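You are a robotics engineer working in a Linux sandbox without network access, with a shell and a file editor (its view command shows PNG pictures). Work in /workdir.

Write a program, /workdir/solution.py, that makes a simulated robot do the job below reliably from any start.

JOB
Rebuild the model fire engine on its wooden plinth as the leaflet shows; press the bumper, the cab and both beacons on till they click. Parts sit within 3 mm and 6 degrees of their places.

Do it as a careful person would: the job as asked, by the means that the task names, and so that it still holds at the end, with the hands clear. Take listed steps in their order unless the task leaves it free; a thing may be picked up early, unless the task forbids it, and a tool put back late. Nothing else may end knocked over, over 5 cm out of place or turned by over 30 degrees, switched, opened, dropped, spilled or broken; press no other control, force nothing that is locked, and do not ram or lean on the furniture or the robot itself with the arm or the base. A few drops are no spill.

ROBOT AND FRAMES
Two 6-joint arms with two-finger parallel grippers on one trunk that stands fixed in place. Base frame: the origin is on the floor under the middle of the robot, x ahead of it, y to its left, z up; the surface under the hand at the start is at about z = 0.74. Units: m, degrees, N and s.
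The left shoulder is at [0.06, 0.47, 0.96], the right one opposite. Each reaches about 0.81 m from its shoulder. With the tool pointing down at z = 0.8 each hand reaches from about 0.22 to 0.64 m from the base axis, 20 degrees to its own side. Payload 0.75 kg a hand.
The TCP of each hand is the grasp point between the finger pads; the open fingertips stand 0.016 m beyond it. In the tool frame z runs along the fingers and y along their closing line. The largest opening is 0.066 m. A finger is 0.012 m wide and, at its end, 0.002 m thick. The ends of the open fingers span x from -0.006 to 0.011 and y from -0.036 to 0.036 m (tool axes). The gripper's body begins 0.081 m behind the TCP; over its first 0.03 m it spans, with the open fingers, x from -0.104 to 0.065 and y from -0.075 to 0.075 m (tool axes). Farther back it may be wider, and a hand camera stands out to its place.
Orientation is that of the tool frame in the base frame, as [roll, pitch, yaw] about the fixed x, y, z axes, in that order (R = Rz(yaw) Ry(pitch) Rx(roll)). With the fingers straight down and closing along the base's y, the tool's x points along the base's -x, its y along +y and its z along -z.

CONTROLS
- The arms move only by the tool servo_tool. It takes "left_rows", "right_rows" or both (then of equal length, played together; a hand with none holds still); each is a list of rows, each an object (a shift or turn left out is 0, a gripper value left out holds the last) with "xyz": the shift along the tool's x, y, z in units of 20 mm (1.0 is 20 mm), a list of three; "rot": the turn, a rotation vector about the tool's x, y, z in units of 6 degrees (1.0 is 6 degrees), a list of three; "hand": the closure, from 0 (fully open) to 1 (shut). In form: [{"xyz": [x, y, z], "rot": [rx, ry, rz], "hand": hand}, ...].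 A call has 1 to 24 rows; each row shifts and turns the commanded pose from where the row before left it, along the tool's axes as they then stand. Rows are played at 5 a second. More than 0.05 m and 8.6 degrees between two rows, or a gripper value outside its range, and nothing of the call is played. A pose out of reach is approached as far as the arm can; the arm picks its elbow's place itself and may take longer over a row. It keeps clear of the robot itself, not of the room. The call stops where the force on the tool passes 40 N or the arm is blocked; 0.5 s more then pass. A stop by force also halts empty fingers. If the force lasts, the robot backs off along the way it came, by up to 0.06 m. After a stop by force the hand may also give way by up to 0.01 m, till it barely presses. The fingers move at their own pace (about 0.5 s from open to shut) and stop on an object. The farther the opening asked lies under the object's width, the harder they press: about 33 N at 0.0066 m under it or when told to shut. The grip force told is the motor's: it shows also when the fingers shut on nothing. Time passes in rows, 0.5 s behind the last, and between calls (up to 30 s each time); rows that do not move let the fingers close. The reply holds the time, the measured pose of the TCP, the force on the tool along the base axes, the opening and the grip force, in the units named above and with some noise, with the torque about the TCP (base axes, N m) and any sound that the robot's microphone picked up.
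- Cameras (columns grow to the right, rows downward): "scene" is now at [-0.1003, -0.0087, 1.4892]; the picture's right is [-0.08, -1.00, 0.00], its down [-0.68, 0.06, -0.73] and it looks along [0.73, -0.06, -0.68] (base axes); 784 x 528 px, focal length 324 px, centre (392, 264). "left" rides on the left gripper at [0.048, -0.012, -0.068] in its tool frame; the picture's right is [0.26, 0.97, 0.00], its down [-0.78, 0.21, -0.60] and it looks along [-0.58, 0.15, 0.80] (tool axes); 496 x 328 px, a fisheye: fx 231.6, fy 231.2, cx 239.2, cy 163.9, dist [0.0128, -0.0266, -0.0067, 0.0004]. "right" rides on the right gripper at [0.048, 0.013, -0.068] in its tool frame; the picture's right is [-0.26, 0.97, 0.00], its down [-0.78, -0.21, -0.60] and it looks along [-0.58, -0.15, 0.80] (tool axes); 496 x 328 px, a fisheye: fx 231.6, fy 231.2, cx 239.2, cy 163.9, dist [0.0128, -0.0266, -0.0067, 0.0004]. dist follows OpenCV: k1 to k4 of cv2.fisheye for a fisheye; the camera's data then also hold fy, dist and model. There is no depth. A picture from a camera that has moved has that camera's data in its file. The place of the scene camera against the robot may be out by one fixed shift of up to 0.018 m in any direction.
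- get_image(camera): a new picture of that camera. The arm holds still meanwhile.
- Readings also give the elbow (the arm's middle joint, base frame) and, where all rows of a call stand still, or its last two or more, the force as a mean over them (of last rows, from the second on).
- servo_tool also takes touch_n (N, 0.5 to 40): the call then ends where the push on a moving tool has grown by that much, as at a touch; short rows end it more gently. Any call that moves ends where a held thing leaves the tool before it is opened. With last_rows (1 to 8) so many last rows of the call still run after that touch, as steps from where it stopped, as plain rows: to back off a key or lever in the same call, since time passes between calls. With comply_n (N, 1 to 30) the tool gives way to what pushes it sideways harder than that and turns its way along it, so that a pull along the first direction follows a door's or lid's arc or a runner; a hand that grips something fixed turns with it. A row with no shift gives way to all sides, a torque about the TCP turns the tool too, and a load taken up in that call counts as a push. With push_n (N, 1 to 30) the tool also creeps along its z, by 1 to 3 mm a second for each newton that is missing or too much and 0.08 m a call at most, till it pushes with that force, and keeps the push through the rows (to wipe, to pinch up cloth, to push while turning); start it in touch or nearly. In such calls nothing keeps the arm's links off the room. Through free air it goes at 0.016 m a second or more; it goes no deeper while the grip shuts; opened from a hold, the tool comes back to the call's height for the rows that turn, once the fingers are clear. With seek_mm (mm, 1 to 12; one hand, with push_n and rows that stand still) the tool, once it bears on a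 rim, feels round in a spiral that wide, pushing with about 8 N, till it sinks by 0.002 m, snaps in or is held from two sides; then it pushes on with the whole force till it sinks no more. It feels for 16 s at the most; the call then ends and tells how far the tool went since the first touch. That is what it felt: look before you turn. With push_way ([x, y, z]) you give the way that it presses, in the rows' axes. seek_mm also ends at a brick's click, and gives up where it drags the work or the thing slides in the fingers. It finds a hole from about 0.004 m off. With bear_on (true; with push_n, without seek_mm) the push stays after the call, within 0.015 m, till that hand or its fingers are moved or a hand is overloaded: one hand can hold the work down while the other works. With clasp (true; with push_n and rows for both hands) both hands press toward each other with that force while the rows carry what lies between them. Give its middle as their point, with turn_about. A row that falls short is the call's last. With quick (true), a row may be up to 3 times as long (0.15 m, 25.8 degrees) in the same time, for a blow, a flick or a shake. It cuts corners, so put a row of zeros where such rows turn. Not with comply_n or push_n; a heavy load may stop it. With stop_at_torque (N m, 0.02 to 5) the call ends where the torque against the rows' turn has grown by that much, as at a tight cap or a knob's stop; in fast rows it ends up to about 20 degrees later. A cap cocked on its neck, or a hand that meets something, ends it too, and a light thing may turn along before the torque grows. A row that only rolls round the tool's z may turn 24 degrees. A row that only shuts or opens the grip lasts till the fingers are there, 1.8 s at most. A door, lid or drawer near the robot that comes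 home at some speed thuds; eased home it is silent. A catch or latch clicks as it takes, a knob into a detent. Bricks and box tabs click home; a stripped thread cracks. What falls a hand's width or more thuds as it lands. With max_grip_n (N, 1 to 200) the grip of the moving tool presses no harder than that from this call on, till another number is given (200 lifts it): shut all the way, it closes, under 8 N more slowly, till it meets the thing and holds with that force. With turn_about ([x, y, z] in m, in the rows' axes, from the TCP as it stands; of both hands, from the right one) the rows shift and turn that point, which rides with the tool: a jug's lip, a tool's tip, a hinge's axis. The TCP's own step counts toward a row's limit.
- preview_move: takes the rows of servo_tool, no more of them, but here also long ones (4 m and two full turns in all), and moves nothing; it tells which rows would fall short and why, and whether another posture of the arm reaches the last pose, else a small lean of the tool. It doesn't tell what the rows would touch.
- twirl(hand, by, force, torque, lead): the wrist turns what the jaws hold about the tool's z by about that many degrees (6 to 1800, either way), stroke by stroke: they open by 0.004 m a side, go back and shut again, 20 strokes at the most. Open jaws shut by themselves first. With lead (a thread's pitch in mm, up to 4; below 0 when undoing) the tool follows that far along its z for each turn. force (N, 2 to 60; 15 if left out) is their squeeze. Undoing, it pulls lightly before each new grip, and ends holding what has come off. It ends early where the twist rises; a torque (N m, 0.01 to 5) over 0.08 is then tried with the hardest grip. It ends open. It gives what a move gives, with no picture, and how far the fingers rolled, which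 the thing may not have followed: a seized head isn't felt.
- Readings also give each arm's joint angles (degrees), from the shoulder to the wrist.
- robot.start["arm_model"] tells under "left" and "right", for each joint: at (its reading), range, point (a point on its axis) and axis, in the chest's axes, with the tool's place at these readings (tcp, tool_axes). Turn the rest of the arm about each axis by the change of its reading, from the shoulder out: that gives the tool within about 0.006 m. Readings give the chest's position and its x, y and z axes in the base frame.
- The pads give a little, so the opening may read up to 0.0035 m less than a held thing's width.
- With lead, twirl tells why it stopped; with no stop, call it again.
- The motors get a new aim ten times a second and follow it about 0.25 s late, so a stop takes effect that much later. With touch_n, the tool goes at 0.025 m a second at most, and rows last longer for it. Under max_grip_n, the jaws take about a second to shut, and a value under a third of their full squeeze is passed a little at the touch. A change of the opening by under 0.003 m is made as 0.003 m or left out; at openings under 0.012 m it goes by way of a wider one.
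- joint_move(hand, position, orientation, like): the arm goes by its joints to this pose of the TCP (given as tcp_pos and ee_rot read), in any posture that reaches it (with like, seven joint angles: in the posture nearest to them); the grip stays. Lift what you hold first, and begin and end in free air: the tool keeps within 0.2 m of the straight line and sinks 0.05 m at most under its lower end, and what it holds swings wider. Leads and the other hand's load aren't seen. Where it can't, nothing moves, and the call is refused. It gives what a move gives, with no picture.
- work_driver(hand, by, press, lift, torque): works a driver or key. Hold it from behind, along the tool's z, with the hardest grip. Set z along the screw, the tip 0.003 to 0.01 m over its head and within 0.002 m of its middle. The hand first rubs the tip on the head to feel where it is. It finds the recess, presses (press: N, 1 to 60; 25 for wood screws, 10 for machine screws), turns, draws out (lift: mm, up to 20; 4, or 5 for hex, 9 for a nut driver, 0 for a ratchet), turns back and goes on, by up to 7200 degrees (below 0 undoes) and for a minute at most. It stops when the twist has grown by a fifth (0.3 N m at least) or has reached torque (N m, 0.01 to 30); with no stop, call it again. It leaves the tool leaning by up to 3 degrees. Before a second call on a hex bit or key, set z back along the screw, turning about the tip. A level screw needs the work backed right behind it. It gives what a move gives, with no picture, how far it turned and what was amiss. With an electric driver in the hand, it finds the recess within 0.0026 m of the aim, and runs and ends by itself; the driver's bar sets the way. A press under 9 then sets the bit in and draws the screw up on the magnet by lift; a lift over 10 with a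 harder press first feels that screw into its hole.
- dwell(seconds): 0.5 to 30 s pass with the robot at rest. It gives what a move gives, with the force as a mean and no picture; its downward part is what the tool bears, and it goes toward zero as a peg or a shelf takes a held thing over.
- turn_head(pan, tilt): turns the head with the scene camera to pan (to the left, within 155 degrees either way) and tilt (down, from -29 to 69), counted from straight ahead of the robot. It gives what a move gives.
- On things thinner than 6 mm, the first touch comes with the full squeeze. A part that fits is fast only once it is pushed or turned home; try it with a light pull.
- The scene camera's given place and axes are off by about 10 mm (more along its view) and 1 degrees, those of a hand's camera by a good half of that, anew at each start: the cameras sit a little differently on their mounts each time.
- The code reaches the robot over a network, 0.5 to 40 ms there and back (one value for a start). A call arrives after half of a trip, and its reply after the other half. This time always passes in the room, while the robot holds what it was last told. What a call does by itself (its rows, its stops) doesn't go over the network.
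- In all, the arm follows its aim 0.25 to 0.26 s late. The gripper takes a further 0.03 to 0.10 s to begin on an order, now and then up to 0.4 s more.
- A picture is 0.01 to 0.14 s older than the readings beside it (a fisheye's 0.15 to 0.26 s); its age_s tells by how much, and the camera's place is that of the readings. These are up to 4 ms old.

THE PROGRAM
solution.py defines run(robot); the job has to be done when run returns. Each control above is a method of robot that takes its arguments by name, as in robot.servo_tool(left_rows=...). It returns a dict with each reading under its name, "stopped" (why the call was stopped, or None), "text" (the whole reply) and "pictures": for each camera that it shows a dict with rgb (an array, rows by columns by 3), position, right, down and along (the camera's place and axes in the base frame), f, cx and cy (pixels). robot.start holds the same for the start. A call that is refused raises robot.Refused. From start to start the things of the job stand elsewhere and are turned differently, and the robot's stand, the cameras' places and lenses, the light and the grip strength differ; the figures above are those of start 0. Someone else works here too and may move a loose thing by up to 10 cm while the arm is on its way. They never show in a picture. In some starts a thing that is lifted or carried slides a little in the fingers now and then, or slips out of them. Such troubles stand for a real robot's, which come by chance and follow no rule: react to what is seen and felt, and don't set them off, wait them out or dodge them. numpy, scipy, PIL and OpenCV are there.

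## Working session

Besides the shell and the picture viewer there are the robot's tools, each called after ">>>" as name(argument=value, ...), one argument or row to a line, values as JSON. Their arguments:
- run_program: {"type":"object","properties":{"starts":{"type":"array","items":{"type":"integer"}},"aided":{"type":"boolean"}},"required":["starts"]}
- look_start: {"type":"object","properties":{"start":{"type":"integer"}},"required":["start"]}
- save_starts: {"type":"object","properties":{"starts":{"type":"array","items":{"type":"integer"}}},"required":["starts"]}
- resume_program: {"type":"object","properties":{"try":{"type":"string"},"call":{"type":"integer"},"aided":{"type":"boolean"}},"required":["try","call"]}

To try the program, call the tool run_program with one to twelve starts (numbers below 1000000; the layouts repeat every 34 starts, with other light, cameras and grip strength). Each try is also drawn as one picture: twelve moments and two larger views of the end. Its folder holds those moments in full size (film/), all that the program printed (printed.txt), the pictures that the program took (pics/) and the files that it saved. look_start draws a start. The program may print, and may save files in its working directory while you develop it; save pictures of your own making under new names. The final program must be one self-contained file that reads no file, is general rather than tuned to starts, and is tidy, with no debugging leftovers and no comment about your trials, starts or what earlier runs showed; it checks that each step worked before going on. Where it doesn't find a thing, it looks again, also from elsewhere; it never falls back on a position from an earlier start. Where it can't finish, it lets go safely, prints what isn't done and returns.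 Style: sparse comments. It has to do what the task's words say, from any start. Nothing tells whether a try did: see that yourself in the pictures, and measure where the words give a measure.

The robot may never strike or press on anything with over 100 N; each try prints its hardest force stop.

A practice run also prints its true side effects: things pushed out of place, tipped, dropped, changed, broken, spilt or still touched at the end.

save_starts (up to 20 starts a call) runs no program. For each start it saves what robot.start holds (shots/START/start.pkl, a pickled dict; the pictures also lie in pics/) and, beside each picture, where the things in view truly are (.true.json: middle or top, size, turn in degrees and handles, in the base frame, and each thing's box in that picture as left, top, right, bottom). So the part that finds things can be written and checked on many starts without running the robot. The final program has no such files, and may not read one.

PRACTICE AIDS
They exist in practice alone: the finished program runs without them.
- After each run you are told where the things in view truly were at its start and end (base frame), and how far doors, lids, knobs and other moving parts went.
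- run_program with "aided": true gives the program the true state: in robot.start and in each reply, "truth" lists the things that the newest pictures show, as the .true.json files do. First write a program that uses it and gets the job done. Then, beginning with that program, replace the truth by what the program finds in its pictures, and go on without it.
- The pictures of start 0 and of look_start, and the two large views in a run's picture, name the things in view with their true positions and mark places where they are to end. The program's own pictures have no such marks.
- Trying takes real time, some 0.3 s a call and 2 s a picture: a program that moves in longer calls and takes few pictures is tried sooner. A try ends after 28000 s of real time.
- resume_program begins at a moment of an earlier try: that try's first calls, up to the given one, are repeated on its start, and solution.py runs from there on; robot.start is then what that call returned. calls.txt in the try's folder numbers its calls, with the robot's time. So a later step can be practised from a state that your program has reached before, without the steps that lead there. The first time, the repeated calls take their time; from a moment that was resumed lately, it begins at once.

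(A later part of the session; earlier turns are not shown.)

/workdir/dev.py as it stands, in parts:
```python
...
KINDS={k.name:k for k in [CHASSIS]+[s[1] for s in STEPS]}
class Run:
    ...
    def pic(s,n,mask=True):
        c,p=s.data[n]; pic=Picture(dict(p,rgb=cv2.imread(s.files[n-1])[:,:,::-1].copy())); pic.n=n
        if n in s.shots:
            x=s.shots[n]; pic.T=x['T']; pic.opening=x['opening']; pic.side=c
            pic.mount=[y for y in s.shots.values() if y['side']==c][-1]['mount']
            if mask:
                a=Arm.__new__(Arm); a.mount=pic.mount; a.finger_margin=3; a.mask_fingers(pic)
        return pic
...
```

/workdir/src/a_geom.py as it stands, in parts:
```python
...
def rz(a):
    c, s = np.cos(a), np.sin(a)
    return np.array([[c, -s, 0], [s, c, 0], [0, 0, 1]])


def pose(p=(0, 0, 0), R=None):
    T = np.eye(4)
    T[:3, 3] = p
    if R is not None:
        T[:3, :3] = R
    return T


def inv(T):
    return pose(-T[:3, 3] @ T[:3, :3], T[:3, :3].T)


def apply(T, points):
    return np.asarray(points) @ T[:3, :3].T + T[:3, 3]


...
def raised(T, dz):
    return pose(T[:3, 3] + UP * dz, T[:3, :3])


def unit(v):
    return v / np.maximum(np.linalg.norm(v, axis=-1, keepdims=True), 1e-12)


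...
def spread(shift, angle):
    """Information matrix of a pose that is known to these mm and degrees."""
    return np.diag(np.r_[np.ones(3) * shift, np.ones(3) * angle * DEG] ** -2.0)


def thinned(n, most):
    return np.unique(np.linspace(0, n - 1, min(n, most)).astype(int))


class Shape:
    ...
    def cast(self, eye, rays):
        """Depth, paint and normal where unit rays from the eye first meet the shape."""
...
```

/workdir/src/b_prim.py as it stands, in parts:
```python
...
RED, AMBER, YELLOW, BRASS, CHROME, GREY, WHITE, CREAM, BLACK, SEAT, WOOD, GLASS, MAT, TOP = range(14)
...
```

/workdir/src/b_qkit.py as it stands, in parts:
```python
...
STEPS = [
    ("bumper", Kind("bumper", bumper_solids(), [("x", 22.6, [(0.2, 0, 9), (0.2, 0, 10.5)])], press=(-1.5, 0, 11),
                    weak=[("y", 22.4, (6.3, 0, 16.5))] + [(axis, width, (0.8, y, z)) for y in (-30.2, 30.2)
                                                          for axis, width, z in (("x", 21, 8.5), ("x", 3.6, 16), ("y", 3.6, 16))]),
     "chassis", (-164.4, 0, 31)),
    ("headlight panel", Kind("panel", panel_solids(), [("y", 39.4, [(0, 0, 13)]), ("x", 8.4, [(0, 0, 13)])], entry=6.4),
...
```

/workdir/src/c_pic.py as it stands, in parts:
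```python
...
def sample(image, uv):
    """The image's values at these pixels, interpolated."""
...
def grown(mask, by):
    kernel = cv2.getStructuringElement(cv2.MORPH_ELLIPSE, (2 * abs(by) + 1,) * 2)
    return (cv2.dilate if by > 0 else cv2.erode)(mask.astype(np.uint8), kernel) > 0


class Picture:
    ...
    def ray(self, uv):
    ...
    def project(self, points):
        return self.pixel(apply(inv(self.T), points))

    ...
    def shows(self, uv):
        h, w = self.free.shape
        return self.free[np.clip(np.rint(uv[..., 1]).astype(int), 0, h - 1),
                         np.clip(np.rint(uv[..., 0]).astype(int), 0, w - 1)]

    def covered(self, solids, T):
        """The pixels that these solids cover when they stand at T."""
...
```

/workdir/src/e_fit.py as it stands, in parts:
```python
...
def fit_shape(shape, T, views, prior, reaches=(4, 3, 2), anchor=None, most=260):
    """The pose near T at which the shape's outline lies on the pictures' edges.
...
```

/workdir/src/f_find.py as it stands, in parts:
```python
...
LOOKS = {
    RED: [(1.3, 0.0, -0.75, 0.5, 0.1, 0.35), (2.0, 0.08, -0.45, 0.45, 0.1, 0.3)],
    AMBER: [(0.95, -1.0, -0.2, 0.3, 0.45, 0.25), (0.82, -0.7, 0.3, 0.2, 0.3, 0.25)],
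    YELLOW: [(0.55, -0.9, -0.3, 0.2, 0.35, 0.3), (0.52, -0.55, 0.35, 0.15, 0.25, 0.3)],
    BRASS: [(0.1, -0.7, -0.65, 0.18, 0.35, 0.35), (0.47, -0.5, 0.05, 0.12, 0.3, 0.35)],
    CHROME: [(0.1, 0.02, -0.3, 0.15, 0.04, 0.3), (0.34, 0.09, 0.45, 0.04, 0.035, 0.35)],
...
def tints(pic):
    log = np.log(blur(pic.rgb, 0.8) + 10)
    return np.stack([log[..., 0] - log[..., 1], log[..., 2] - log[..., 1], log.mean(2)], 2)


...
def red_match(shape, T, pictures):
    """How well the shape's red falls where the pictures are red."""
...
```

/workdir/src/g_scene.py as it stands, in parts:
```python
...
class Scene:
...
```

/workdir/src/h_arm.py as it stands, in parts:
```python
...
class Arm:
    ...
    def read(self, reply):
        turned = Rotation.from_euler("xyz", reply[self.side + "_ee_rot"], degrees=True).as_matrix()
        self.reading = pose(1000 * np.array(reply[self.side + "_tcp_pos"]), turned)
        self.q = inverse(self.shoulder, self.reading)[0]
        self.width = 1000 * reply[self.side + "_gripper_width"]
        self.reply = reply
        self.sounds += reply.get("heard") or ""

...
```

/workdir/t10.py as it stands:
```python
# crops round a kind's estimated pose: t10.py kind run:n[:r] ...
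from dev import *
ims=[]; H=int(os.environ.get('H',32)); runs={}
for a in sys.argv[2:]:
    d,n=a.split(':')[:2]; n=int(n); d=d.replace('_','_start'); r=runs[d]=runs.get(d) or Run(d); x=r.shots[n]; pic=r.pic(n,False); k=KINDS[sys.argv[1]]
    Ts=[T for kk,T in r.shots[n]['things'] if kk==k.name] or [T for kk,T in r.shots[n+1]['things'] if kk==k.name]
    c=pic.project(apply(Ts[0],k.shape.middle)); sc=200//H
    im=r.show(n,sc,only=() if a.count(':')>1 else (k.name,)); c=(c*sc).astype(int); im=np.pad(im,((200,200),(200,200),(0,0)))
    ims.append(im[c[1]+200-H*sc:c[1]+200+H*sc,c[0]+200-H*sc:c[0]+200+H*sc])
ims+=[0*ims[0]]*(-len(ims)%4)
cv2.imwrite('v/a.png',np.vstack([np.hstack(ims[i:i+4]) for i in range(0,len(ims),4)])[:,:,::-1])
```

View /workdir/v/a.png

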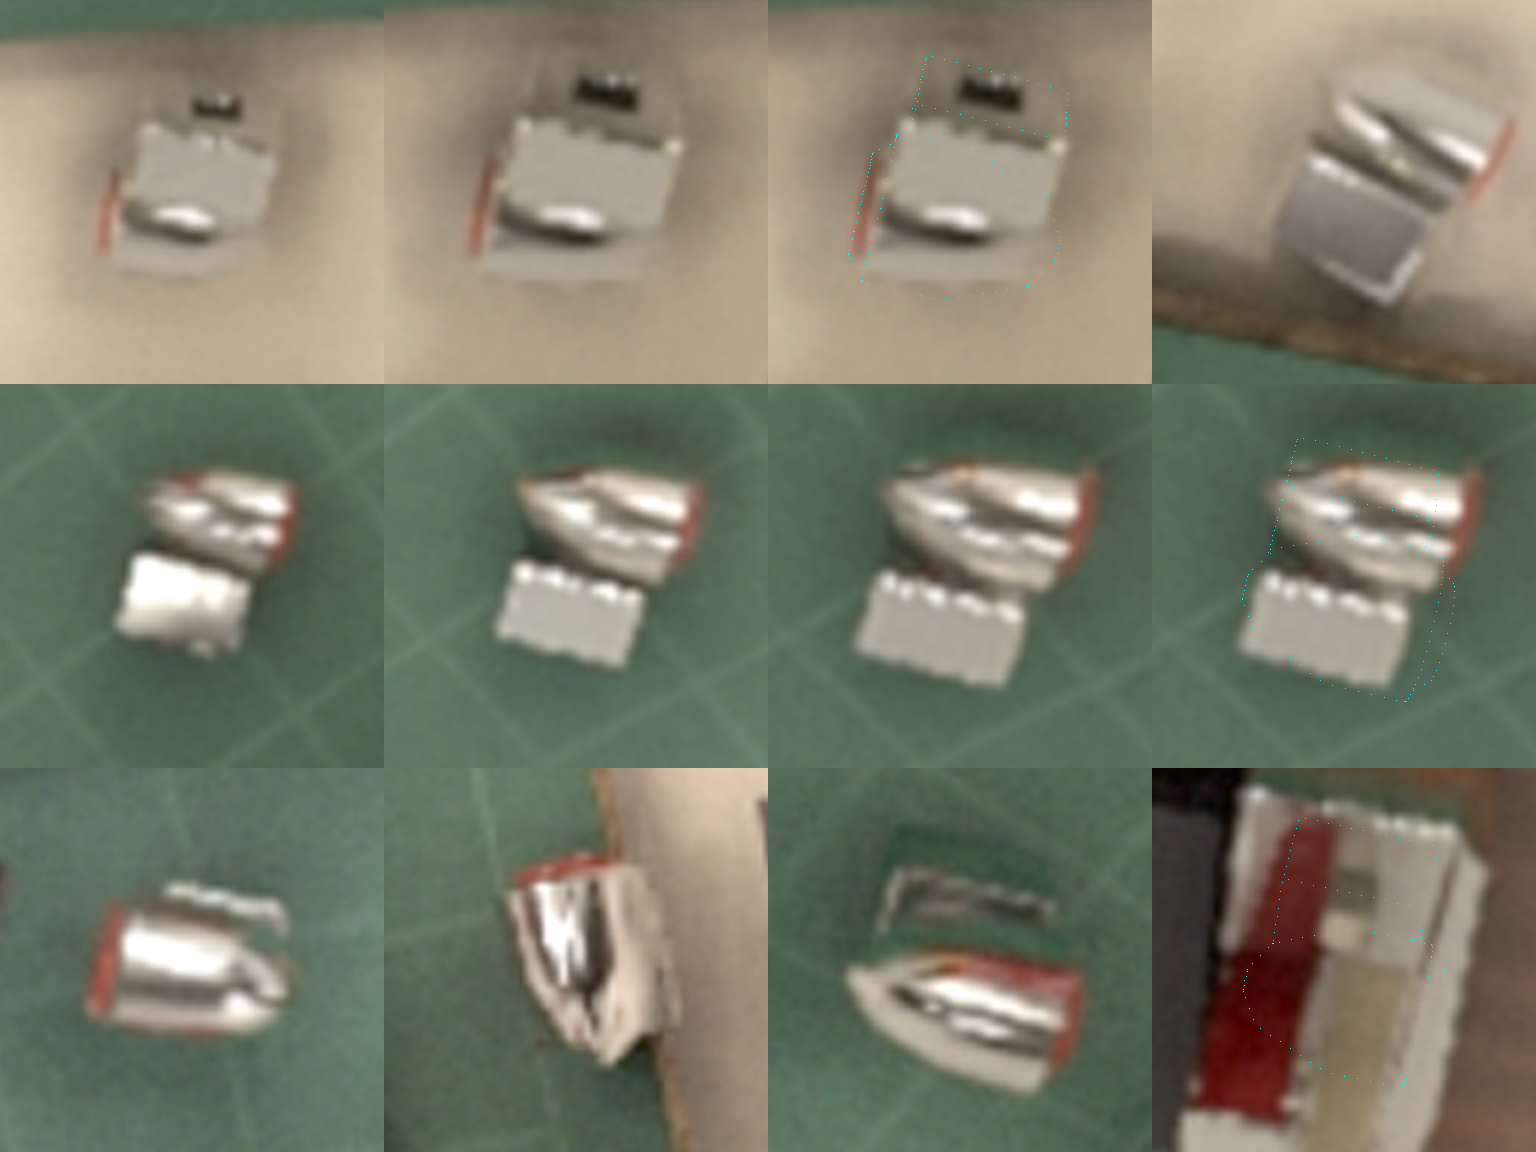

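```bash
cd /workdir && grep -E "find|found|PLAN|TROUBLE|RESULT|gripped|likeness|>>|SITS|astray" runs/018_start35/notes.txt | awk '/PLAN left beacon/{exit} 1' | cut -c1-150 | grep -v "find took" | head -70
```

```text
[79] find 20 1 of 1 []
[79]    found chassis [72. -0. 36.] 1.39 0.80 
[79] find 20 16 of 16 [('cover', ([-18., 308.,  13.]), (1.25), (0.12)), ('basket boom', ([-140.,  -99.,    6.]), (1.37), (0.12)), ('siren', ([159., 24
[95] find 24 16 of 16 [('basket boom', ([-140.,  -99.,    6.]), (1.46), (0.13)), ('cover', ([-18., 308.,  13.]), (1.64), (0.12)), ('panel', ([219., 31
[115] find 28 16 of 16 [('basket boom', ([-140.,  -99.,    6.]), (1.43), (0.11)), ('panel', ([219., 313.,   2.]), (0.93), (0.08))]
[122] find 30 16 of 16 []
[122]    found cover [-18. 308.  13.] 1.70 0.15 TRUTH [ 0.  -1.1  0.3] yaw 1 tilt 0/0
[122]    found basket boom [-140.  -99.    6.] 1.47 0.14 TRUTH [0.4 0.  0.3] yaw -0 tilt 0/0
[122]    found panel [217. 313.   2.] 0.99 0.00 TRUTH [-0.5 -0.4 -0.6] yaw 180 tilt 0/0
[122] PLAN bumper left cost 6.3 width 22.6 opening 38.6 [134.68 332.8    8.68] -> [ 72.37 164.22  31.03] True [ 0.38  0.32 -0.87]
[127]    likeness 1.45
[143]    gripped 21.8 26.4
[146]    astray -1.36 0.25 1.19 0.14 -0.17 -0.17 [-1.34  0.25  1.2 ]
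[185]    SITS bumper -0.20 -0.01 1.84 0.03 0.01 -0.02 [0.72, 0.75, 0.64, 0.17]
[185]    RESULT bumper 39 True TRUTH [-0.6  0.   1.6] yaw 0 tilt 0/0
[206]    >> servo_tool None ['heard: snap']
[209] PLAN headlight panel left cost 13.6 width 8.4 opening 32.0 [217.34 312.6    1.88] -> [-119.81  139.84    0.05] False [ 0.6  -0.09 -0.79]
[213]    likeness 1.40
[224]    gripped 7.3 26.2
[227]    astray 1.41 -0.14 -0.79 0.01 -0.01 -0.07 [ 1.41 -0.15 -0.78]
[247] PLAN headlight panel left cost 4.0 width 8.4 opening 32.0 [-120.16  141.13    9.88] -> [ 72.48 158.09  41.92] True [ 0.32  0.38 -0.87]
[251]    likeness 1.29
[264]    gripped 7.0 26.2
[267]    astray -0.51 0.00 0.66 0.01 -0.02 -0.00 [-0.51  0.    0.66]
[301]    SITS panel -0.14 0.04 -0.20 -0.05 -0.04 0.12 [0.42, 0.32, 0.31, 0.29]
[301]    RESULT panel 51 True TRUTH [-0.6 -0.1  0.5] yaw -179 tilt 0/0
[301] PLAN siren left cost 11.9 width 11.6 opening 32.0 [158.51 240.46   9.52] -> [-119.99  140.05    0.05] False [ 0.5   0.06 -0.87]
[305]    likeness 1.22
[338]    gripped 10.4 25.9
[342]    astray -2.05 -0.03 2.24 -0.01 -0.11 0.01 [-2.03 -0.03  2.25]
[363] PLAN siren left cost 3.6 width 14.5 opening 32.0 [-120.15  139.88    9.52] -> [ 42.3  164.27  41.88] True [ 0.38 -0.07 -0.92]
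[368]    likeness 1.05
[388]    gripped 13.4 25.9
[391]    astray 0.11 -0.01 0.13 -0.00 -0.14 0.00 [ 0.14 -0.02  0.14]
[434]    SITS siren -0.21 0.08 1.63 -0.17 -0.23 0.04 [0.43, 0.45, 0.3, 0.29]
[434]    RESULT siren 62 True TRUTH [-0.4 -0.8  0.8] yaw 1 tilt 0/0
[434] PLAN bell left cost 9.1 width 11.0 opening 32.0 [ 65.43 269.61   8.36] -> [102.67 163.46  42.  ] True [ 0.1  -0.6  -0.79]
[438]    likeness -0.78
[438] TROUBLE bell the bell isn't where it was
[439] find 0 0 of 1 []
[442] find 1 1 of 1 []
[442]    found bell [ 98. 218.   8.] 1.30 0.20 TRUTH [-0.4 -0.7 -0.1] yaw 0 tilt 0/180
[442] PLAN bell left cost 25.1 width 11.0 opening 32.0 [ 97.93 218.06   8.35] -> [-93.6  165.37   6.28] False [ 0.4  -0.69 -0.61]
[446]    likeness 1.09
[464]    gripped 11.2 26.3
[467]    astray -0.47 -0.02 -0.13 -0.16 -0.14 0.07 [-0.48 -0.   -0.12]
[489] PLAN bell left cost 12.3 width 11.0 opening 32.0 [-98.93 161.11   6.28] -> [102.67 163.46  42.  ] True [ 0.46  0.39 -0.79]
[492]    likeness 0.59
[492] TROUBLE bell the bell isn't where it was
[493] find 0 0 of 1 []
[496] find 1 1 of 1 []
[496]    found bell [-97. 161.   6.] 1.26 0.16 TRUTH [ 1.1 -0.7 -0. ] yaw 62 tilt 100/90
[496] PLAN bell left cost 12.3 width 11.0 opening 32.0 [-97.23 160.76   6.28] -> [102.67 163.46  42.  ] True [-0.44 -0.42 -0.79]
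[500]    likeness 1.42
[521]    gripped 11.2 26.0
[524]    astray 0.05 -0.16 -0.45 -0.16 -0.06 -0.33 [ 0.06 -0.22 -0.45]
[532] TROUBLE bell the bell sits badly in the hand
[557] PLAN bell left cost 12.3 width 11.0 opening 32.0 [-97.03 161.1    6.28] -> [102.77 164.1   41.98] True [-0.44 -0.42 -0.79]
[560]    likeness 1.42
[576]    gripped 11.2 26.2
[579]    astray 0.50 -0.05 1.42 0.00 0.16 0.02 [ 0.48 -0.05  1.4 ]
[622]    SITS bell -0.04 -0.06 0.05 0.08 -0.06 0.00 [0.62, 0.42, 0.31, 0.21]
[622]    RESULT bell 84 True TRUTH [-1.  -0.2  0.9] yaw -67 tilt 0/0
[622] PLAN interior left cost 14.2 width 43.2 opening 59.2 [112.31 412.93  16.8 ] -> [-120.2   80.     0. ] False [ 0.11 -0.08 -0.99]
[625]    likeness 1.58
[641]    gripped 42.8 26.1
[644]    astray 1.30 -0.20 1.84 -0.01 -0.05 0.12 [ 1.33 -0.18  1.86]
[664] PLAN interior left cost 9.4 width 42.6 opening 58.6 [-118.09   80.2    16.8 ] -> [ 72.45 121.84  36.05] True [ 0.   -0.5  -0.87]
[667]    likeness 1.66
[684]    gripped 42.0 25.9
```

```bash
cd /workdir && python3 - <<'EOF'
from dev import *
r=Run('018_start35')
for n,x in r.shots.items():
    if 20<n<52:
        Ts=[T for k,T in x['things'] if k=='panel']; c=Ts[0][:3,3] if Ts else np.array([217,313,0]); pic=r.pic(n)
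        d=c-x['T'][:3,3]
        if pic.shows(pic.project(c)) and np.linalg.norm(d)<220: print(n,bool(Ts),d.round(),end='; ')
EOF
sed -i "s/or \[T for kk,T in r.shots\[n+1\]\['things'\] if kk==k.name\]/or [T for m in r.shots if m>n for kk,T in r.shots[m]['things'] if kk==k.name]/" t10.py; H=50 python3 t10.py panel 018_35:{22,26,30,31,41,42}:r 018_35:{45,46,47,51}:r 018_35:42 018_35:51
```

```text
27 True [ 145.  -26. -137.]; 31 True [ 139.  -50. -141.]; 33 True [   2.   -2. -140.]; 34 True [  96.  -25. -152.]; 35 True [  97.  -25. -122.]; 36 True [  96.  -25. -107.]; 41 True [  16.  -13. -143.]; 42 True [  16.  -14. -115.]; 45 True [ -22.   -6. -146.]; 46 True [  16.   -2. -135.]; 47 True [  13.   -2. -117.]; 51 True [  48.  -88. -100.]; 
```

```bash
cd /workdir && H=50 python3 t10.py panel 018_35:{27,31,33,34,35,36,41,42,45,47,51}:r 018_35:51
```

```text
(no output)
```

View /workdir/v/a.png

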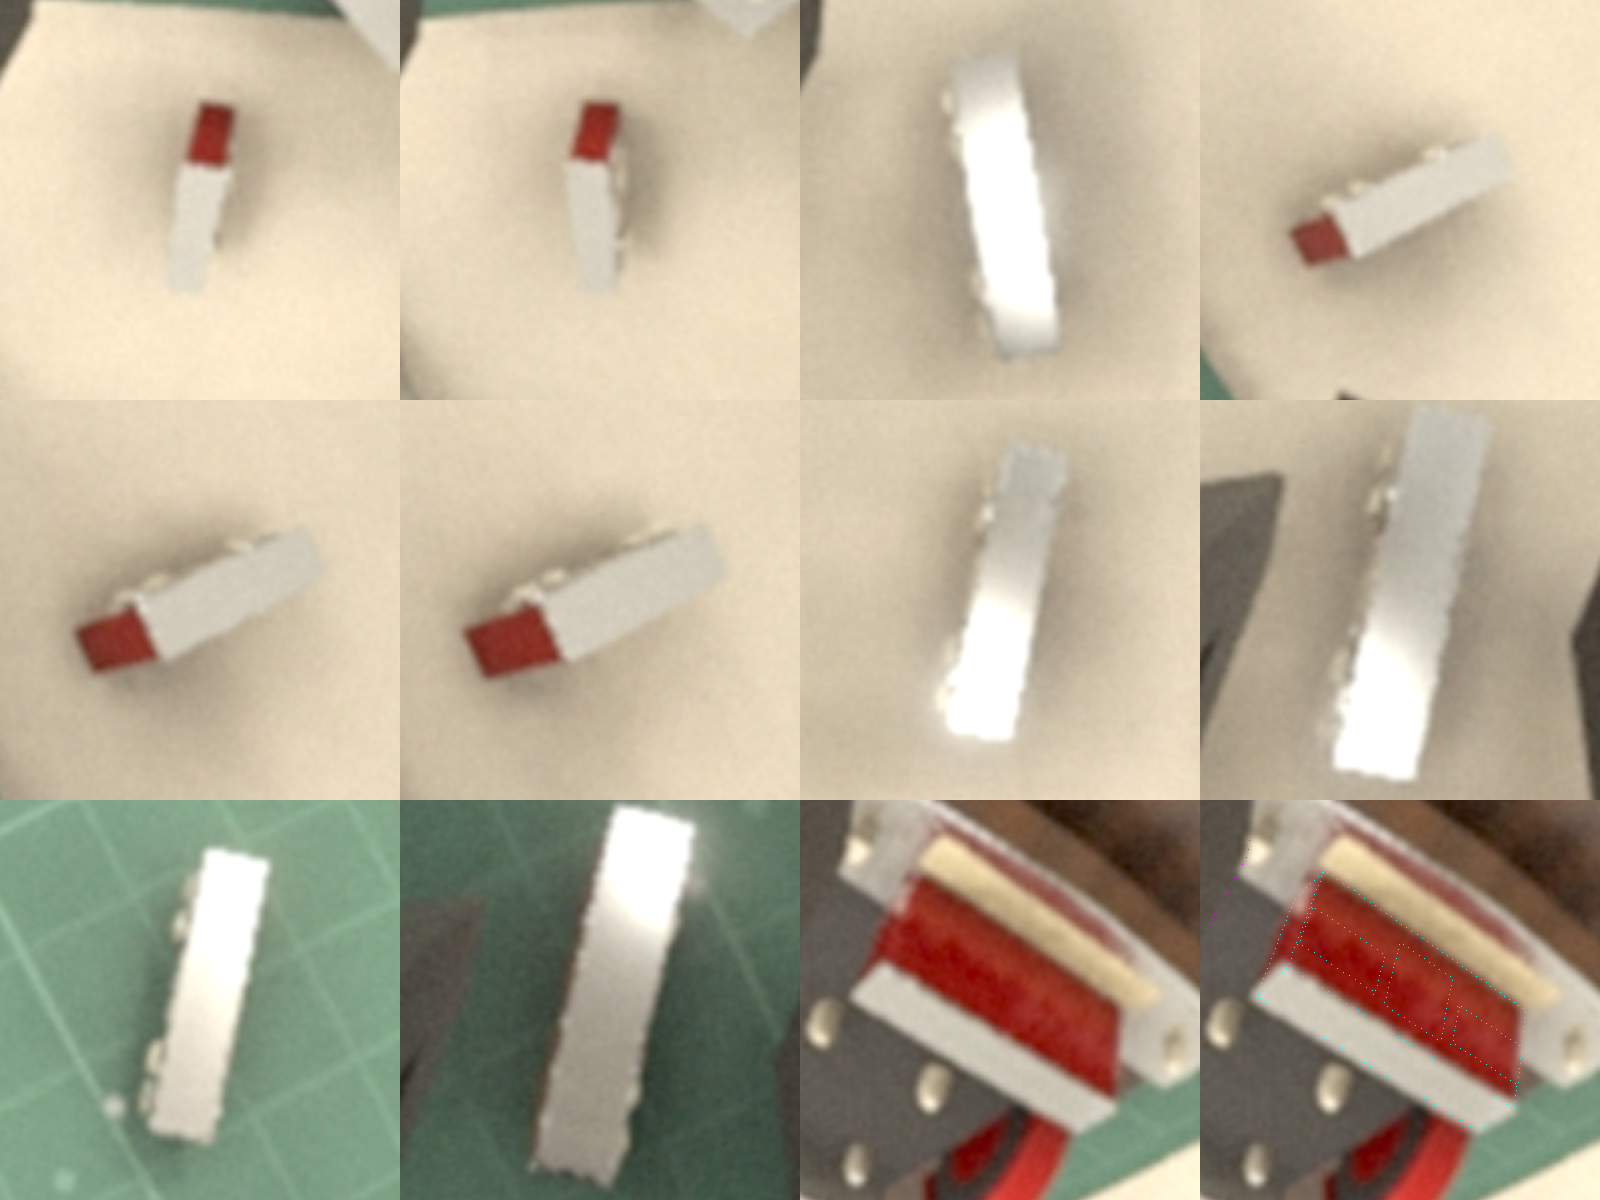

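```bash
cd /workdir && cat src/f_find.py && sed -n '/^class Shape/,$p' src/a_geom.py | sed -n '1,8p;/def cast/,/def hides/p;/def aspect/,$p'
```

```text
# Telling the parts from the table

# How each paint looks beside the mat, in shade and in light: log red / green, log blue / green, log brightness.
LOOKS = {
    RED: [(1.3, 0.0, -0.75, 0.5, 0.1, 0.35), (2.0, 0.08, -0.45, 0.45, 0.1, 0.3)],
    AMBER: [(0.95, -1.0, -0.2, 0.3, 0.45, 0.25), (0.82, -0.7, 0.3, 0.2, 0.3, 0.25)],
    YELLOW: [(0.55, -0.9, -0.3, 0.2, 0.35, 0.3), (0.52, -0.55, 0.35, 0.15, 0.25, 0.3)],
    BRASS: [(0.1, -0.7, -0.65, 0.18, 0.35, 0.35), (0.47, -0.5, 0.05, 0.12, 0.3, 0.35)],
    CHROME: [(0.1, 0.02, -0.3, 0.15, 0.04, 0.3), (0.34, 0.09, 0.45, 0.04, 0.035, 0.35)],
    GREY: [(0.3, 0.06, -0.05, 0.07, 0.03, 0.3), (0.35, 0.1, 0.75, 0.025, 0.02, 0.2)],
    WHITE: [(0.28, 0.03, 0.05, 0.08, 0.03, 0.3), (0.37, 0.08, 0.92, 0.025, 0.02, 0.12)],
    CREAM: [(0.39, 0.0, 0.35, 0.07, 0.05, 0.3), (0.42, -0.05, 0.82, 0.03, 0.035, 0.15)],
    BLACK: [(0.35, 0.07, -0.8, 0.15, 0.06, 0.35), (0.37, 0.12, -0.35, 0.04, 0.04, 0.2)],
    SEAT: [(0.62, -0.18, -0.35, 0.12, 0.08, 0.3), (0.61, -0.14, 0.09, 0.05, 0.05, 0.2)],
    WOOD: [(0.45, -0.1, -0.8, 0.15, 0.12, 0.3), (0.58, 0.0, -0.2, 0.07, 0.04, 0.25)],
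    GLASS: [(0.5, 0.0, -0.8, 0.4, 0.15, 0.4), (1.1, 0.0, -0.7, 0.5, 0.15, 0.4)],
    MAT: [(0.0, 0.0, -0.25, 0.035, 0.025, 0.2), (0.01, 0.0, 0.03, 0.04, 0.02, 0.12)],
    TOP: [(0.395, 0.015, 0.55, 0.022, 0.018, 0.2), (0.39, 0.03, 0.8, 0.018, 0.013, 0.1)],
}
FIELD = np.array([[-184.0, -530], [400, 530]])
ANY, CELL = MAT, 2.0


def ground(xy):
    return np.where((np.abs(xy[..., :2]) < BOARD).all(-1), 0.0, TABLE)


def tints(pic):
    log = np.log(blur(pic.rgb, 0.8) + 10)
    return np.stack([log[..., 0] - log[..., 1], log[..., 2] - log[..., 1], log.mean(2)], 2)


def paint_evidence(pic, mat):
    """For each pixel, from -1 to 1, how much more it looks like each paint (last: any) than like the bare table."""
    colour = (tints(pic) - mat).astype(np.float32)
    on_board, on_table = pic.on_level(pic.pixels), pic.on_level(pic.pixels, TABLE)
    board = (np.abs(on_board[..., :2]) < BOARD).all(2)
    table = ~board & (np.abs(on_table[..., :2]) > BOARD).any(2) & ((on_table[..., :2] > FIELD[0]) & (on_table[..., :2] < FIELD[1])).all(2)
    board, table = grown(board, -2) & pic.free, grown(table, -2) & pic.free

    def likelihood(paint, colour):
        looks = np.array(LOOKS[paint], np.float32)
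        return sum((1 + (((colour - m[:3]) / m[3:]) ** 2).sum(-1) / 6) ** -4.5 / m[3:].prod() for m in looks)

    inner = grown(table, -2).astype(np.float32)

    def smoothed(image, sigma):
        return blur(image * inner[..., None], sigma) / (blur(inner, sigma)[..., None] + 1e-6)

    evidence = np.zeros((*board.shape, ANY + 1), np.float16)
    for region, paint in ((board, MAT), (table, TOP)):
        c, detail = colour[region], 0.0
        if paint == TOP and len(c) > 2000:
            c = c - np.clip(np.median(c, 0) - LOOKS[TOP][1][:3], -0.04, 0.04)
            detail = smoothed(np.abs(smoothed(colour, 0.6) - smoothed(colour, 3)), 1.2)[region]
            detail = np.linalg.norm(detail / (np.median(detail, 0) + [0.001, 0.001, 0.004]), axis=1, keepdims=True)
            detail = np.clip(3 * (detail - 2.5), 0, 8) * inner[region, None]
        likely = np.stack([likelihood(p, c) for p in range(ANY)], 1)
        best = likely.max(1, keepdims=True)
        thing = np.tanh((np.log((0.3 * best + 0.3) / likelihood(paint, c)[:, None]) + detail) / 4)
        match = np.c_[np.sqrt(likely / best), np.ones(len(c))]
        evidence[region] = np.where(thing > 0, thing * (0.15 + 0.85 * match), thing)
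    return evidence


def evidence_at(pic, points, paints):
    uv = np.rint(pic.project(points)).astype(int)
    u, v = np.clip(uv[..., 0], 0, pic.free.shape[1] - 1), np.clip(uv[..., 1], 0, pic.free.shape[0] - 1)
    return pic.evidence[v, u, paints].astype(np.float32) * pic.free[v, u]


def sharpness(pic, points):
    """How much a picture counts at these points: more the nearer and the steeper."""
    sight = pic.T[:3, 3] - points
    distance = np.linalg.norm(sight, axis=-1)
    return np.minimum(200 / distance, 1.5) ** 2 * np.clip(sight[..., 2] / distance, 0, 1)


def plan_view(pictures):
    """A map of the table: its cells, the evidence of a thing on each, and how well each was seen."""
    xy = np.stack(np.meshgrid(*(np.arange(*FIELD[:, j], CELL) for j in (0, 1)), indexing="ij"), 2)
    cells = np.dstack([xy, ground(xy) + 5])
    total, seen = np.zeros((2, *xy.shape[:2]))
    for pic in pictures:
        evidence = evidence_at(pic, cells, ANY)
        weight = sharpness(pic, cells) * (evidence != 0)
        total, seen = total + weight * evidence, seen + weight
    return cells, total / (seen + 0.1), seen


def blobs(pictures):
    """The cells of each patch of the table on which something lies."""
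    cells, evidence, _ = plan_view(pictures)
    count, labels = cv2.connectedComponents(grown(blur(evidence, 0.7) > 0.2, 1).astype(np.uint8))
    return [cells[labels == k] for k in range(1, count) if np.maximum(evidence[labels == k], 0).sum() * CELL ** 2 > 25]


def best_views(pictures, points, most=4):
    worth = [(sharpness(pic, points) * pic.shows(pic.project(points))).mean() for pic in pictures]
    return [pictures[i] for i in np.argsort(worth)[::-1][:most] if worth[i] > 0.15 * max(worth)]


def search(kind, pictures, centre, reach):
    """Tries every rest, turn and shift of a part near the centre. Gives the peaks, best first, as (score, pose)."""
    shape, level = kind.shape, float(ground(centre))
    cell = CELL if shape.radius < 25 else 2 * CELL
    n = int(reach / cell)
    side = n + int((2 * shape.radius + 10) / cell)
    steps = np.arange(-side, side + 1) * cell
    flat = np.stack(np.meshgrid(centre[0] + steps, centre[1] + steps, level + 8, indexing="ij"), 3)[:, :, 0]
    paints, views = kind.paints, []
    for pic in pictures:
        maps = np.zeros((ANY, len(steps), len(steps)), np.float32)
        maps[paints] = evidence_at(pic, flat[None], paints[:, None, None]) * sharpness(pic, np.r_[centre, level])
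        views.append((pic.T[:3, 3], np.lib.stride_tricks.sliding_window_view(maps, (2 * n + 1,) * 2, (1, 2))))
    peaks = []
    for R in kind.rests:
        fold = len(kind.spins) if abs(R[2, 2]) > 0.9 else 1
        count = int(np.ceil(max(0.7 * shape.radius, 16) / fold))
        tries = []
        for yaw in np.arange(count) * 2 * np.pi / fold / count:
            T = pose([*centre, level + np.abs(R[2]) @ shape.size / 2], rz(yaw) @ R) @ pose(-shape.middle)
            scores = 0
            for eye, windows in views:
                points, paint, area = shape.aspect((eye - T[:3, 3]) @ T[:3, :3], 80)
                d = apply(T, points) - eye
                xy = eye[:2] - centre + d[:, :2] * ((level + 8 - eye[2]) / np.minimum(d[:, 2:], -1))
                i, j = np.rint(xy / cell + side - n).astype(int).clip(0, 2 * (side - n)).T
                scores = scores + area * windows[paint, i, j].sum(0)
            shift = (np.array(divmod(scores.argmax(), 2 * n + 1)) - n) * cell
            tries.append((scores.max(), pose([*shift, 0]) @ T))
        near = range(-max(count * fold // 12, 1), max(count * fold // 12, 1) + 1)
        peaks += [t for k, t in enumerate(tries) if t[0] >= max(tries[(k + d) % count][0] for d in near)]
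    return sorted(peaks, key=lambda peak: -peak[0])


def colour_score(shape, poses, pictures):
    """For poses that lie close together: the area that looks like the shape, less what doesn't, and the area in sight."""
    score = area = np.zeros(len(poses))
    for pic in pictures:
        points, paints, each = shape.aspect(apply(inv(poses[0]), pic.T[:3, 3]), 400)
        evidence = evidence_at(pic, np.array([apply(T, points) for T in poses]), paints)
        weight = each * sharpness(pic, apply(poses[0], shape.middle))
        score, area = score + weight * evidence.sum(1), area + weight * (evidence != 0).sum(1)
    return score, area


def red_match(shape, T, pictures):
    """How well the shape's red falls where the pictures are red."""
    rows = []
    for pic in pictures:
        points, paints, _ = shape.aspect(apply(inv(T), pic.T[:3, 3]), 400)
        uv = pic.project(apply(T, points))
        r, g, _ = sample(pic.smooth, uv).T
        weight = pic.shows(uv) * sharpness(pic, apply(T, shape.middle))
        rows.append(np.c_[paints == RED, np.maximum(r - 1.2 * g, 0) / (r + g + 20), weight + 1e-9])
    rows = np.vstack(rows)
    cov = np.cov(rows[:, :2].T, aweights=rows[:, 2]) + np.diag([0.005, 0.0003])
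    return cov[0, 1] / np.sqrt(cov[0, 0] * cov[1, 1])


def climb(shape, T, pictures):
    """Shifts and turns a lying shape to where its colours suit best."""
    for step in (4, 2, 1) if shape.radius > 25 else (1,):
        moves = step * np.vstack([np.zeros(6), *(s * np.diag([1, 1, 0, 0, 0, 1 / shape.radius])[[0, 1, 5]] for s in (1, -1))])
        for _ in range(6):
            tries = [nudge(T @ pose(shape.middle), move) @ pose(-shape.middle) for move in moves]
            best = colour_score(shape, tries, pictures)[0].argmax()
            T = tries[best]
            if best == 0:
                break
    return T
class Shape:
    """A union of convex solids, each given as (paint, corner points[, paint of its top])."""

    def __init__(self, solids, step=1.0):
        self.solids = solids
        self.planes, self.paints, edges = [], [], []
        for number, (paint, points, *top) in enumerate(solids):
            hull = ConvexHull(points)
    def cast(self, eye, rays):
        """Depth, paint and normal where unit rays from the eye first meet the shape."""
        depth, paint, normal = np.full(len(rays), np.inf), np.full(len(rays), -1), np.zeros((len(rays), 3))
        to = (self.low + self.high) / 2 - eye
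        slack = (to ** 2).sum(1) - ((self.high - self.low) ** 2).sum(1) / 4
        near = (rays @ to.T >= np.sqrt(np.maximum(slack, 0))) | (slack < 0)
        for k in np.flatnonzero(near.any(0)):
            i, planes = np.flatnonzero(near[:, k]), self.planes[k]
            slope = rays[i] @ planes[:, :3].T + 1e-12
            t = -(planes[:, :3] @ eye + planes[:, 3]) / slope
            entry = np.where(slope < 0, t, -np.inf)
            face, first = entry.argmax(1), entry.max(1)
            hit = (first > 0) & (first < np.where(slope > 0, t, np.inf).min(1)) & (first < depth[i])
            i, face = i[hit], face[hit]
            depth[i], paint[i], normal[i] = first[hit], self.paints[k][face], planes[face, :3]
        return depth, paint, normal

    def hides(self, eye, points):
    def aspect(self, eye, count):
        """Even samples of the surface that shows from about there: points, paints, the area of each."""
        key = (*np.rint(4 * unit(eye - self.middle)), count)
        if key not in self.aspects:
            toward = unit(np.array(key[:3]))
            long = np.eye(3)[np.argmax(self.size * np.sqrt(1.001 - toward ** 2))]
            axes = unit(np.array([np.cross(toward, long), np.cross(np.cross(toward, long), toward)]))
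            eye = self.middle + toward * 8 * self.radius
            half = 1.1 * np.abs((self.corners - self.middle) @ axes.T).max(0)
            n = np.arange(int(1.5 * count))
            spots = np.c_[n * 0.618034 % 1, (n + 0.5) / len(n)] * 2 - 1
            rays = unit(self.middle + spots * half @ axes - eye)
            depth, paint, _ = self.cast(eye, rays)
            hit = paint >= 0
            self.aspects[key] = eye + rays[hit] * depth[hit, None], paint[hit], 4 * half.prod() / len(n)
        return self.aspects[key]

    def outline(self, eye, most):
        """The edge samples that show from the eye, and whether each lies on a contour."""
        e = self.edges
        sight = unit(eye - e[:, :3])
        a, b = (sight * e[:, 6:9]).sum(1), (sight * e[:, 9:12]).sum(1)
        contour = a * b < 0
        crease = ((e[:, 6:9] * e[:, 9:12]).sum(1) < 0.6) & (np.minimum(a, b) > 0)
        i = np.flatnonzero(contour | crease)
        i = i[thinned(len(i), 2 * most)]
        i = i[~self.hides(eye, e[i, :3] + 0.05 * (e[i, 6:9] + e[i, 9:12]))]
        return e[i], contour[i]
```

```bash
cd /workdir && cat > w1.py <<'EOF'
# seat benchmark: for each 'sits' picture, hypotheses on every seat in view
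from dev import *
import re
def likelihood(paint, colour):
    looks = np.array(LOOKS[paint], np.float32)
    return sum((1 + (((colour - m[:3]) / m[3:]) ** 2).sum(-1) / 6) ** -4.5 / m[3:].prod() for m in looks)
def paints_along(eye,rays,things):
    depth,paint=np.full(len(rays),np.inf),np.full(len(rays),TOP)
    for shape,T in things:
        d,p,_=shape.cast(apply(inv(T),eye),rays@T[:3,:3]); paint=np.where(d<depth,p,paint); depth=np.minimum(d,depth)
    return paint
def versus(pic,mat,shape,A,B,others):
    eye=pic.T[:3,3]; cover=pic.covered(shape.solids,A)|(pic.covered(shape.solids,B) if B is not None else False)
    m=cover&pic.free; uv=pic.pixels[m][thinned(m.sum(),1500)]; rays=pic.ray(uv)@pic.T[:3,:3].T
    a,b=(paints_along(eye,rays,others+([(shape,T)] if T is not None else [])) for T in (A,B))
    use=(a!=b)&(a>=0)&(b>=0)
    if use.sum()<10: return 0,0
    c=sample(tints(pic),uv[use])-mat; L=np.log(np.stack([likelihood(p,c) for p in range(14)],1)+.3); i=np.arange(use.sum())
    return np.tanh((L[i,a[use]]-L[i,b[use]])/3).mean(),use.mean()
def cases(d):
    r=Run(d); ns=[int(m[1]) for m in re.finditer(r'RESULT \D+ (\d+) ',open(r.d+'/notes.txt').read())]
    names=[m[1] for m in re.finditer(r'RESULT (\D+) \d+ ',open(r.d+'/notes.txt').read())]
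    mats={}
    for n in list(r.shots)[:20]:
        p=r.pic(n); m=grown(p.green,-3)&p.free
        if m.sum()>3000: mats.setdefault(p.side,[]).append(np.median(tints(p)[m],0))
    done=[]
    for n,name in zip(ns,names):
        x=r.shots[n]; pic=r.pic(n); ch=[T for k,T in x['things'] if k=='chassis'][0]; seats={'chassis':ch}
        for s in STEPS: seats[s[0]]=seats[s[2]]@pose(s[3])
        k=next(i for i,s in enumerate(STEPS) if s[1].name==name and (i not in done or name!='beacon')); done.append(k)
        things=[(Scene().board.shape,pose())]+[(KINDS[kk].shape,T) for kk,T in x['things']]
        for j in (k,k+1):
            if j==16: continue
            s=STEPS[j]; T=seats[s[0]]
            if j==k: T=min((T2 for kk,T2 in x['things'] if kk==name),key=lambda T2:np.linalg.norm((T2-T)[:3,3]))
            c=apply(T,s[1].shape.middle)
            if np.linalg.norm(c-pic.T[:3,3])>220 or pic.T[:3,2]@unit(c-pic.T[:3,3])<.9: continue
            yield n,j==k,s,T,pic,np.median(mats[pic.side],0),[t for t in things if t[1] is not T]
if __name__=='__main__':
  out={}
  for d in sys.argv[1:]:
    for n,there,s,T,pic,mat,others in cases(d):
        shape=s[1].shape
        def fit(T): return fit_shape(shape,T,[(pic,np.eye(4),[o for o in others[1:] if np.linalg.norm(o[1][:3,3]-T[:3,3])<250])],spread(np.array([.4,.4,.9]),1),(3,2))
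        F,_,share=fit(raised(T,.8)); ab,ua=versus(pic,mat,shape,F,None,others)
        row=[share,ab]
        if there:
            U,_,su=fit(raised(T,7.3)); row+=[su,versus(pic,mat,shape,F,U,others)[0]]
            if s[1].name in('panel','siren'):
                U,_,su=fit(T@pose(R=rz(np.pi))); row+=[su,versus(pic,mat,shape,F,U,others)[0],red_match(shape,F,[pic])-red_match(shape,U,[pic])]
        out.setdefault((s[1].name,there),[]).append(row)
  for (k,there),rows in out.items():
    print('%-11s %d'%(k,there),' | '.join(' '.join('%d'%round(100*v) for v in row) for row in rows[:7]))
EOF
python3 w1.py 018_start{35,38,37} 017_start{6,25,10}
```

```text
bumper      1 76 92 17 61 | 82 92 24 64 | 69 90 40 34 | 67 91 42 12 | 68 91 15 54 | 65 92 44 22
panel       0 26 -71 | 28 -79 | 29 -69 | 21 -55 | 21 -67 | 49 -60
panel       1 38 58 30 40 53 -71 -63 | 61 59 61 80 67 -44 -1 | 53 51 42 61 55 6 20 | 54 58 34 56 58 69 39 | 55 56 32 61 50 12 16
siren       0 23 -81 | 19 -76 | 46 -83 | 27 0
siren       1 52 67 29 70 28 52 79 | 19 -71 16 54 16 -65 -56 | 67 68 37 56 48 25 48 | 55 70 40 73 39 63 81 | 62 65 41 67 43 17 34
bell        0 15 -83 | 22 -94 | 12 -97 | 17 -91 | 14 -97
bell        1 62 78 21 54 | 34 73 22 67 | 70 72 22 55 | 68 73 18 51 | 77 76 33 32
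interior    1 52 86 23 55 | 76 88 37 80 | 61 85 31 41 | 68 89 34 44 | 74 92 28 83
cab         0 20 -81 | 34 -74 | 28 -83 | 32 -84 | 30 -77
cab         1 74 62 27 43 | 74 72 28 43 | 69 71 36 39 | 80 67 35 51 | 73 68 26 39
beacon      0 9 -62 | 11 -58 | 2 -69 | 10 -63 | 6 -64 | 20 -58 | 4 -62
beacon      1 40 52 37 23 | 74 57 42 37 | 45 51 39 17 | 47 47 34 15 | 29 47 14 19 | 61 56 24 43 | 40 52 39 10
cover       0 30 -76
cradle      1 65 84 44 37 | 74 80 57 68 | 85 71 56 74 | 72 86 46 77 | 78 71 60 73
ladder      1 64 82 36 71 | 62 82 23 74 | 67 81 35 74 | 71 81 41 46 | 81 82 50 47
locker      0 40 -67 | 27 -82 | 54 -73
locker      1 78 64 22 67 | 62 36 17 53 | 69 88 57 0 | 79 78 35 59 | 74 82 36 44
turret      0 25 0
turret      1 78 73 43 54 | 77 75 35 56 | 73 80 43 61 | 41 73 22 82 | 81 82 42 56
main boom   1 64 60 25 45 | 46 54 14 21 | 62 61 23 45 | 78 29 64 24 | 82 28 68 23
basket boom 0 27 -32 | 12 -15 | 28 -44 | 66 -47 | 77 -50
basket boom 1 58 68 20 23 | 46 49 15 16 | 61 64 21 34 | 77 42 80 10 | 59 23 82 12 | 48 30 77 4 | 70 33 80 21
basket      1 59 59 28 66 | 47 70 28 65 | 62 64 29 65 | 65 64 39 66
interior    0 21 -93 | 15 -88
cover       1 71 60 48 50 | 76 84 42 53 | 81 72 45 47 | 91 93 53 52
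cradle      0 13 -89 | 21 -98 | 32 -99 | 44 -86
ladder      0 28 -94 | 26 -98 | 30 -99
basket      0 2 -88
```

```bash
cd /workdir && for r in 018_start38 017_start6 017_start25 017_start10; do grep "RESULT panel" runs/$r/notes.txt | awk '{printf "%s ",$4}'; done; a=($(for r in 018_start38 017_start6 017_start25 017_start10; do grep "RESULT panel" runs/$r/notes.txt | awk '{printf "%s ",$4}'; done)); H=50 python3 t10.py panel 018_38:${a[0]} 017_6:${a[1]} 017_25:${a[2]} 017_10:${a[3]}
```

```text
57 39 43 56 
```

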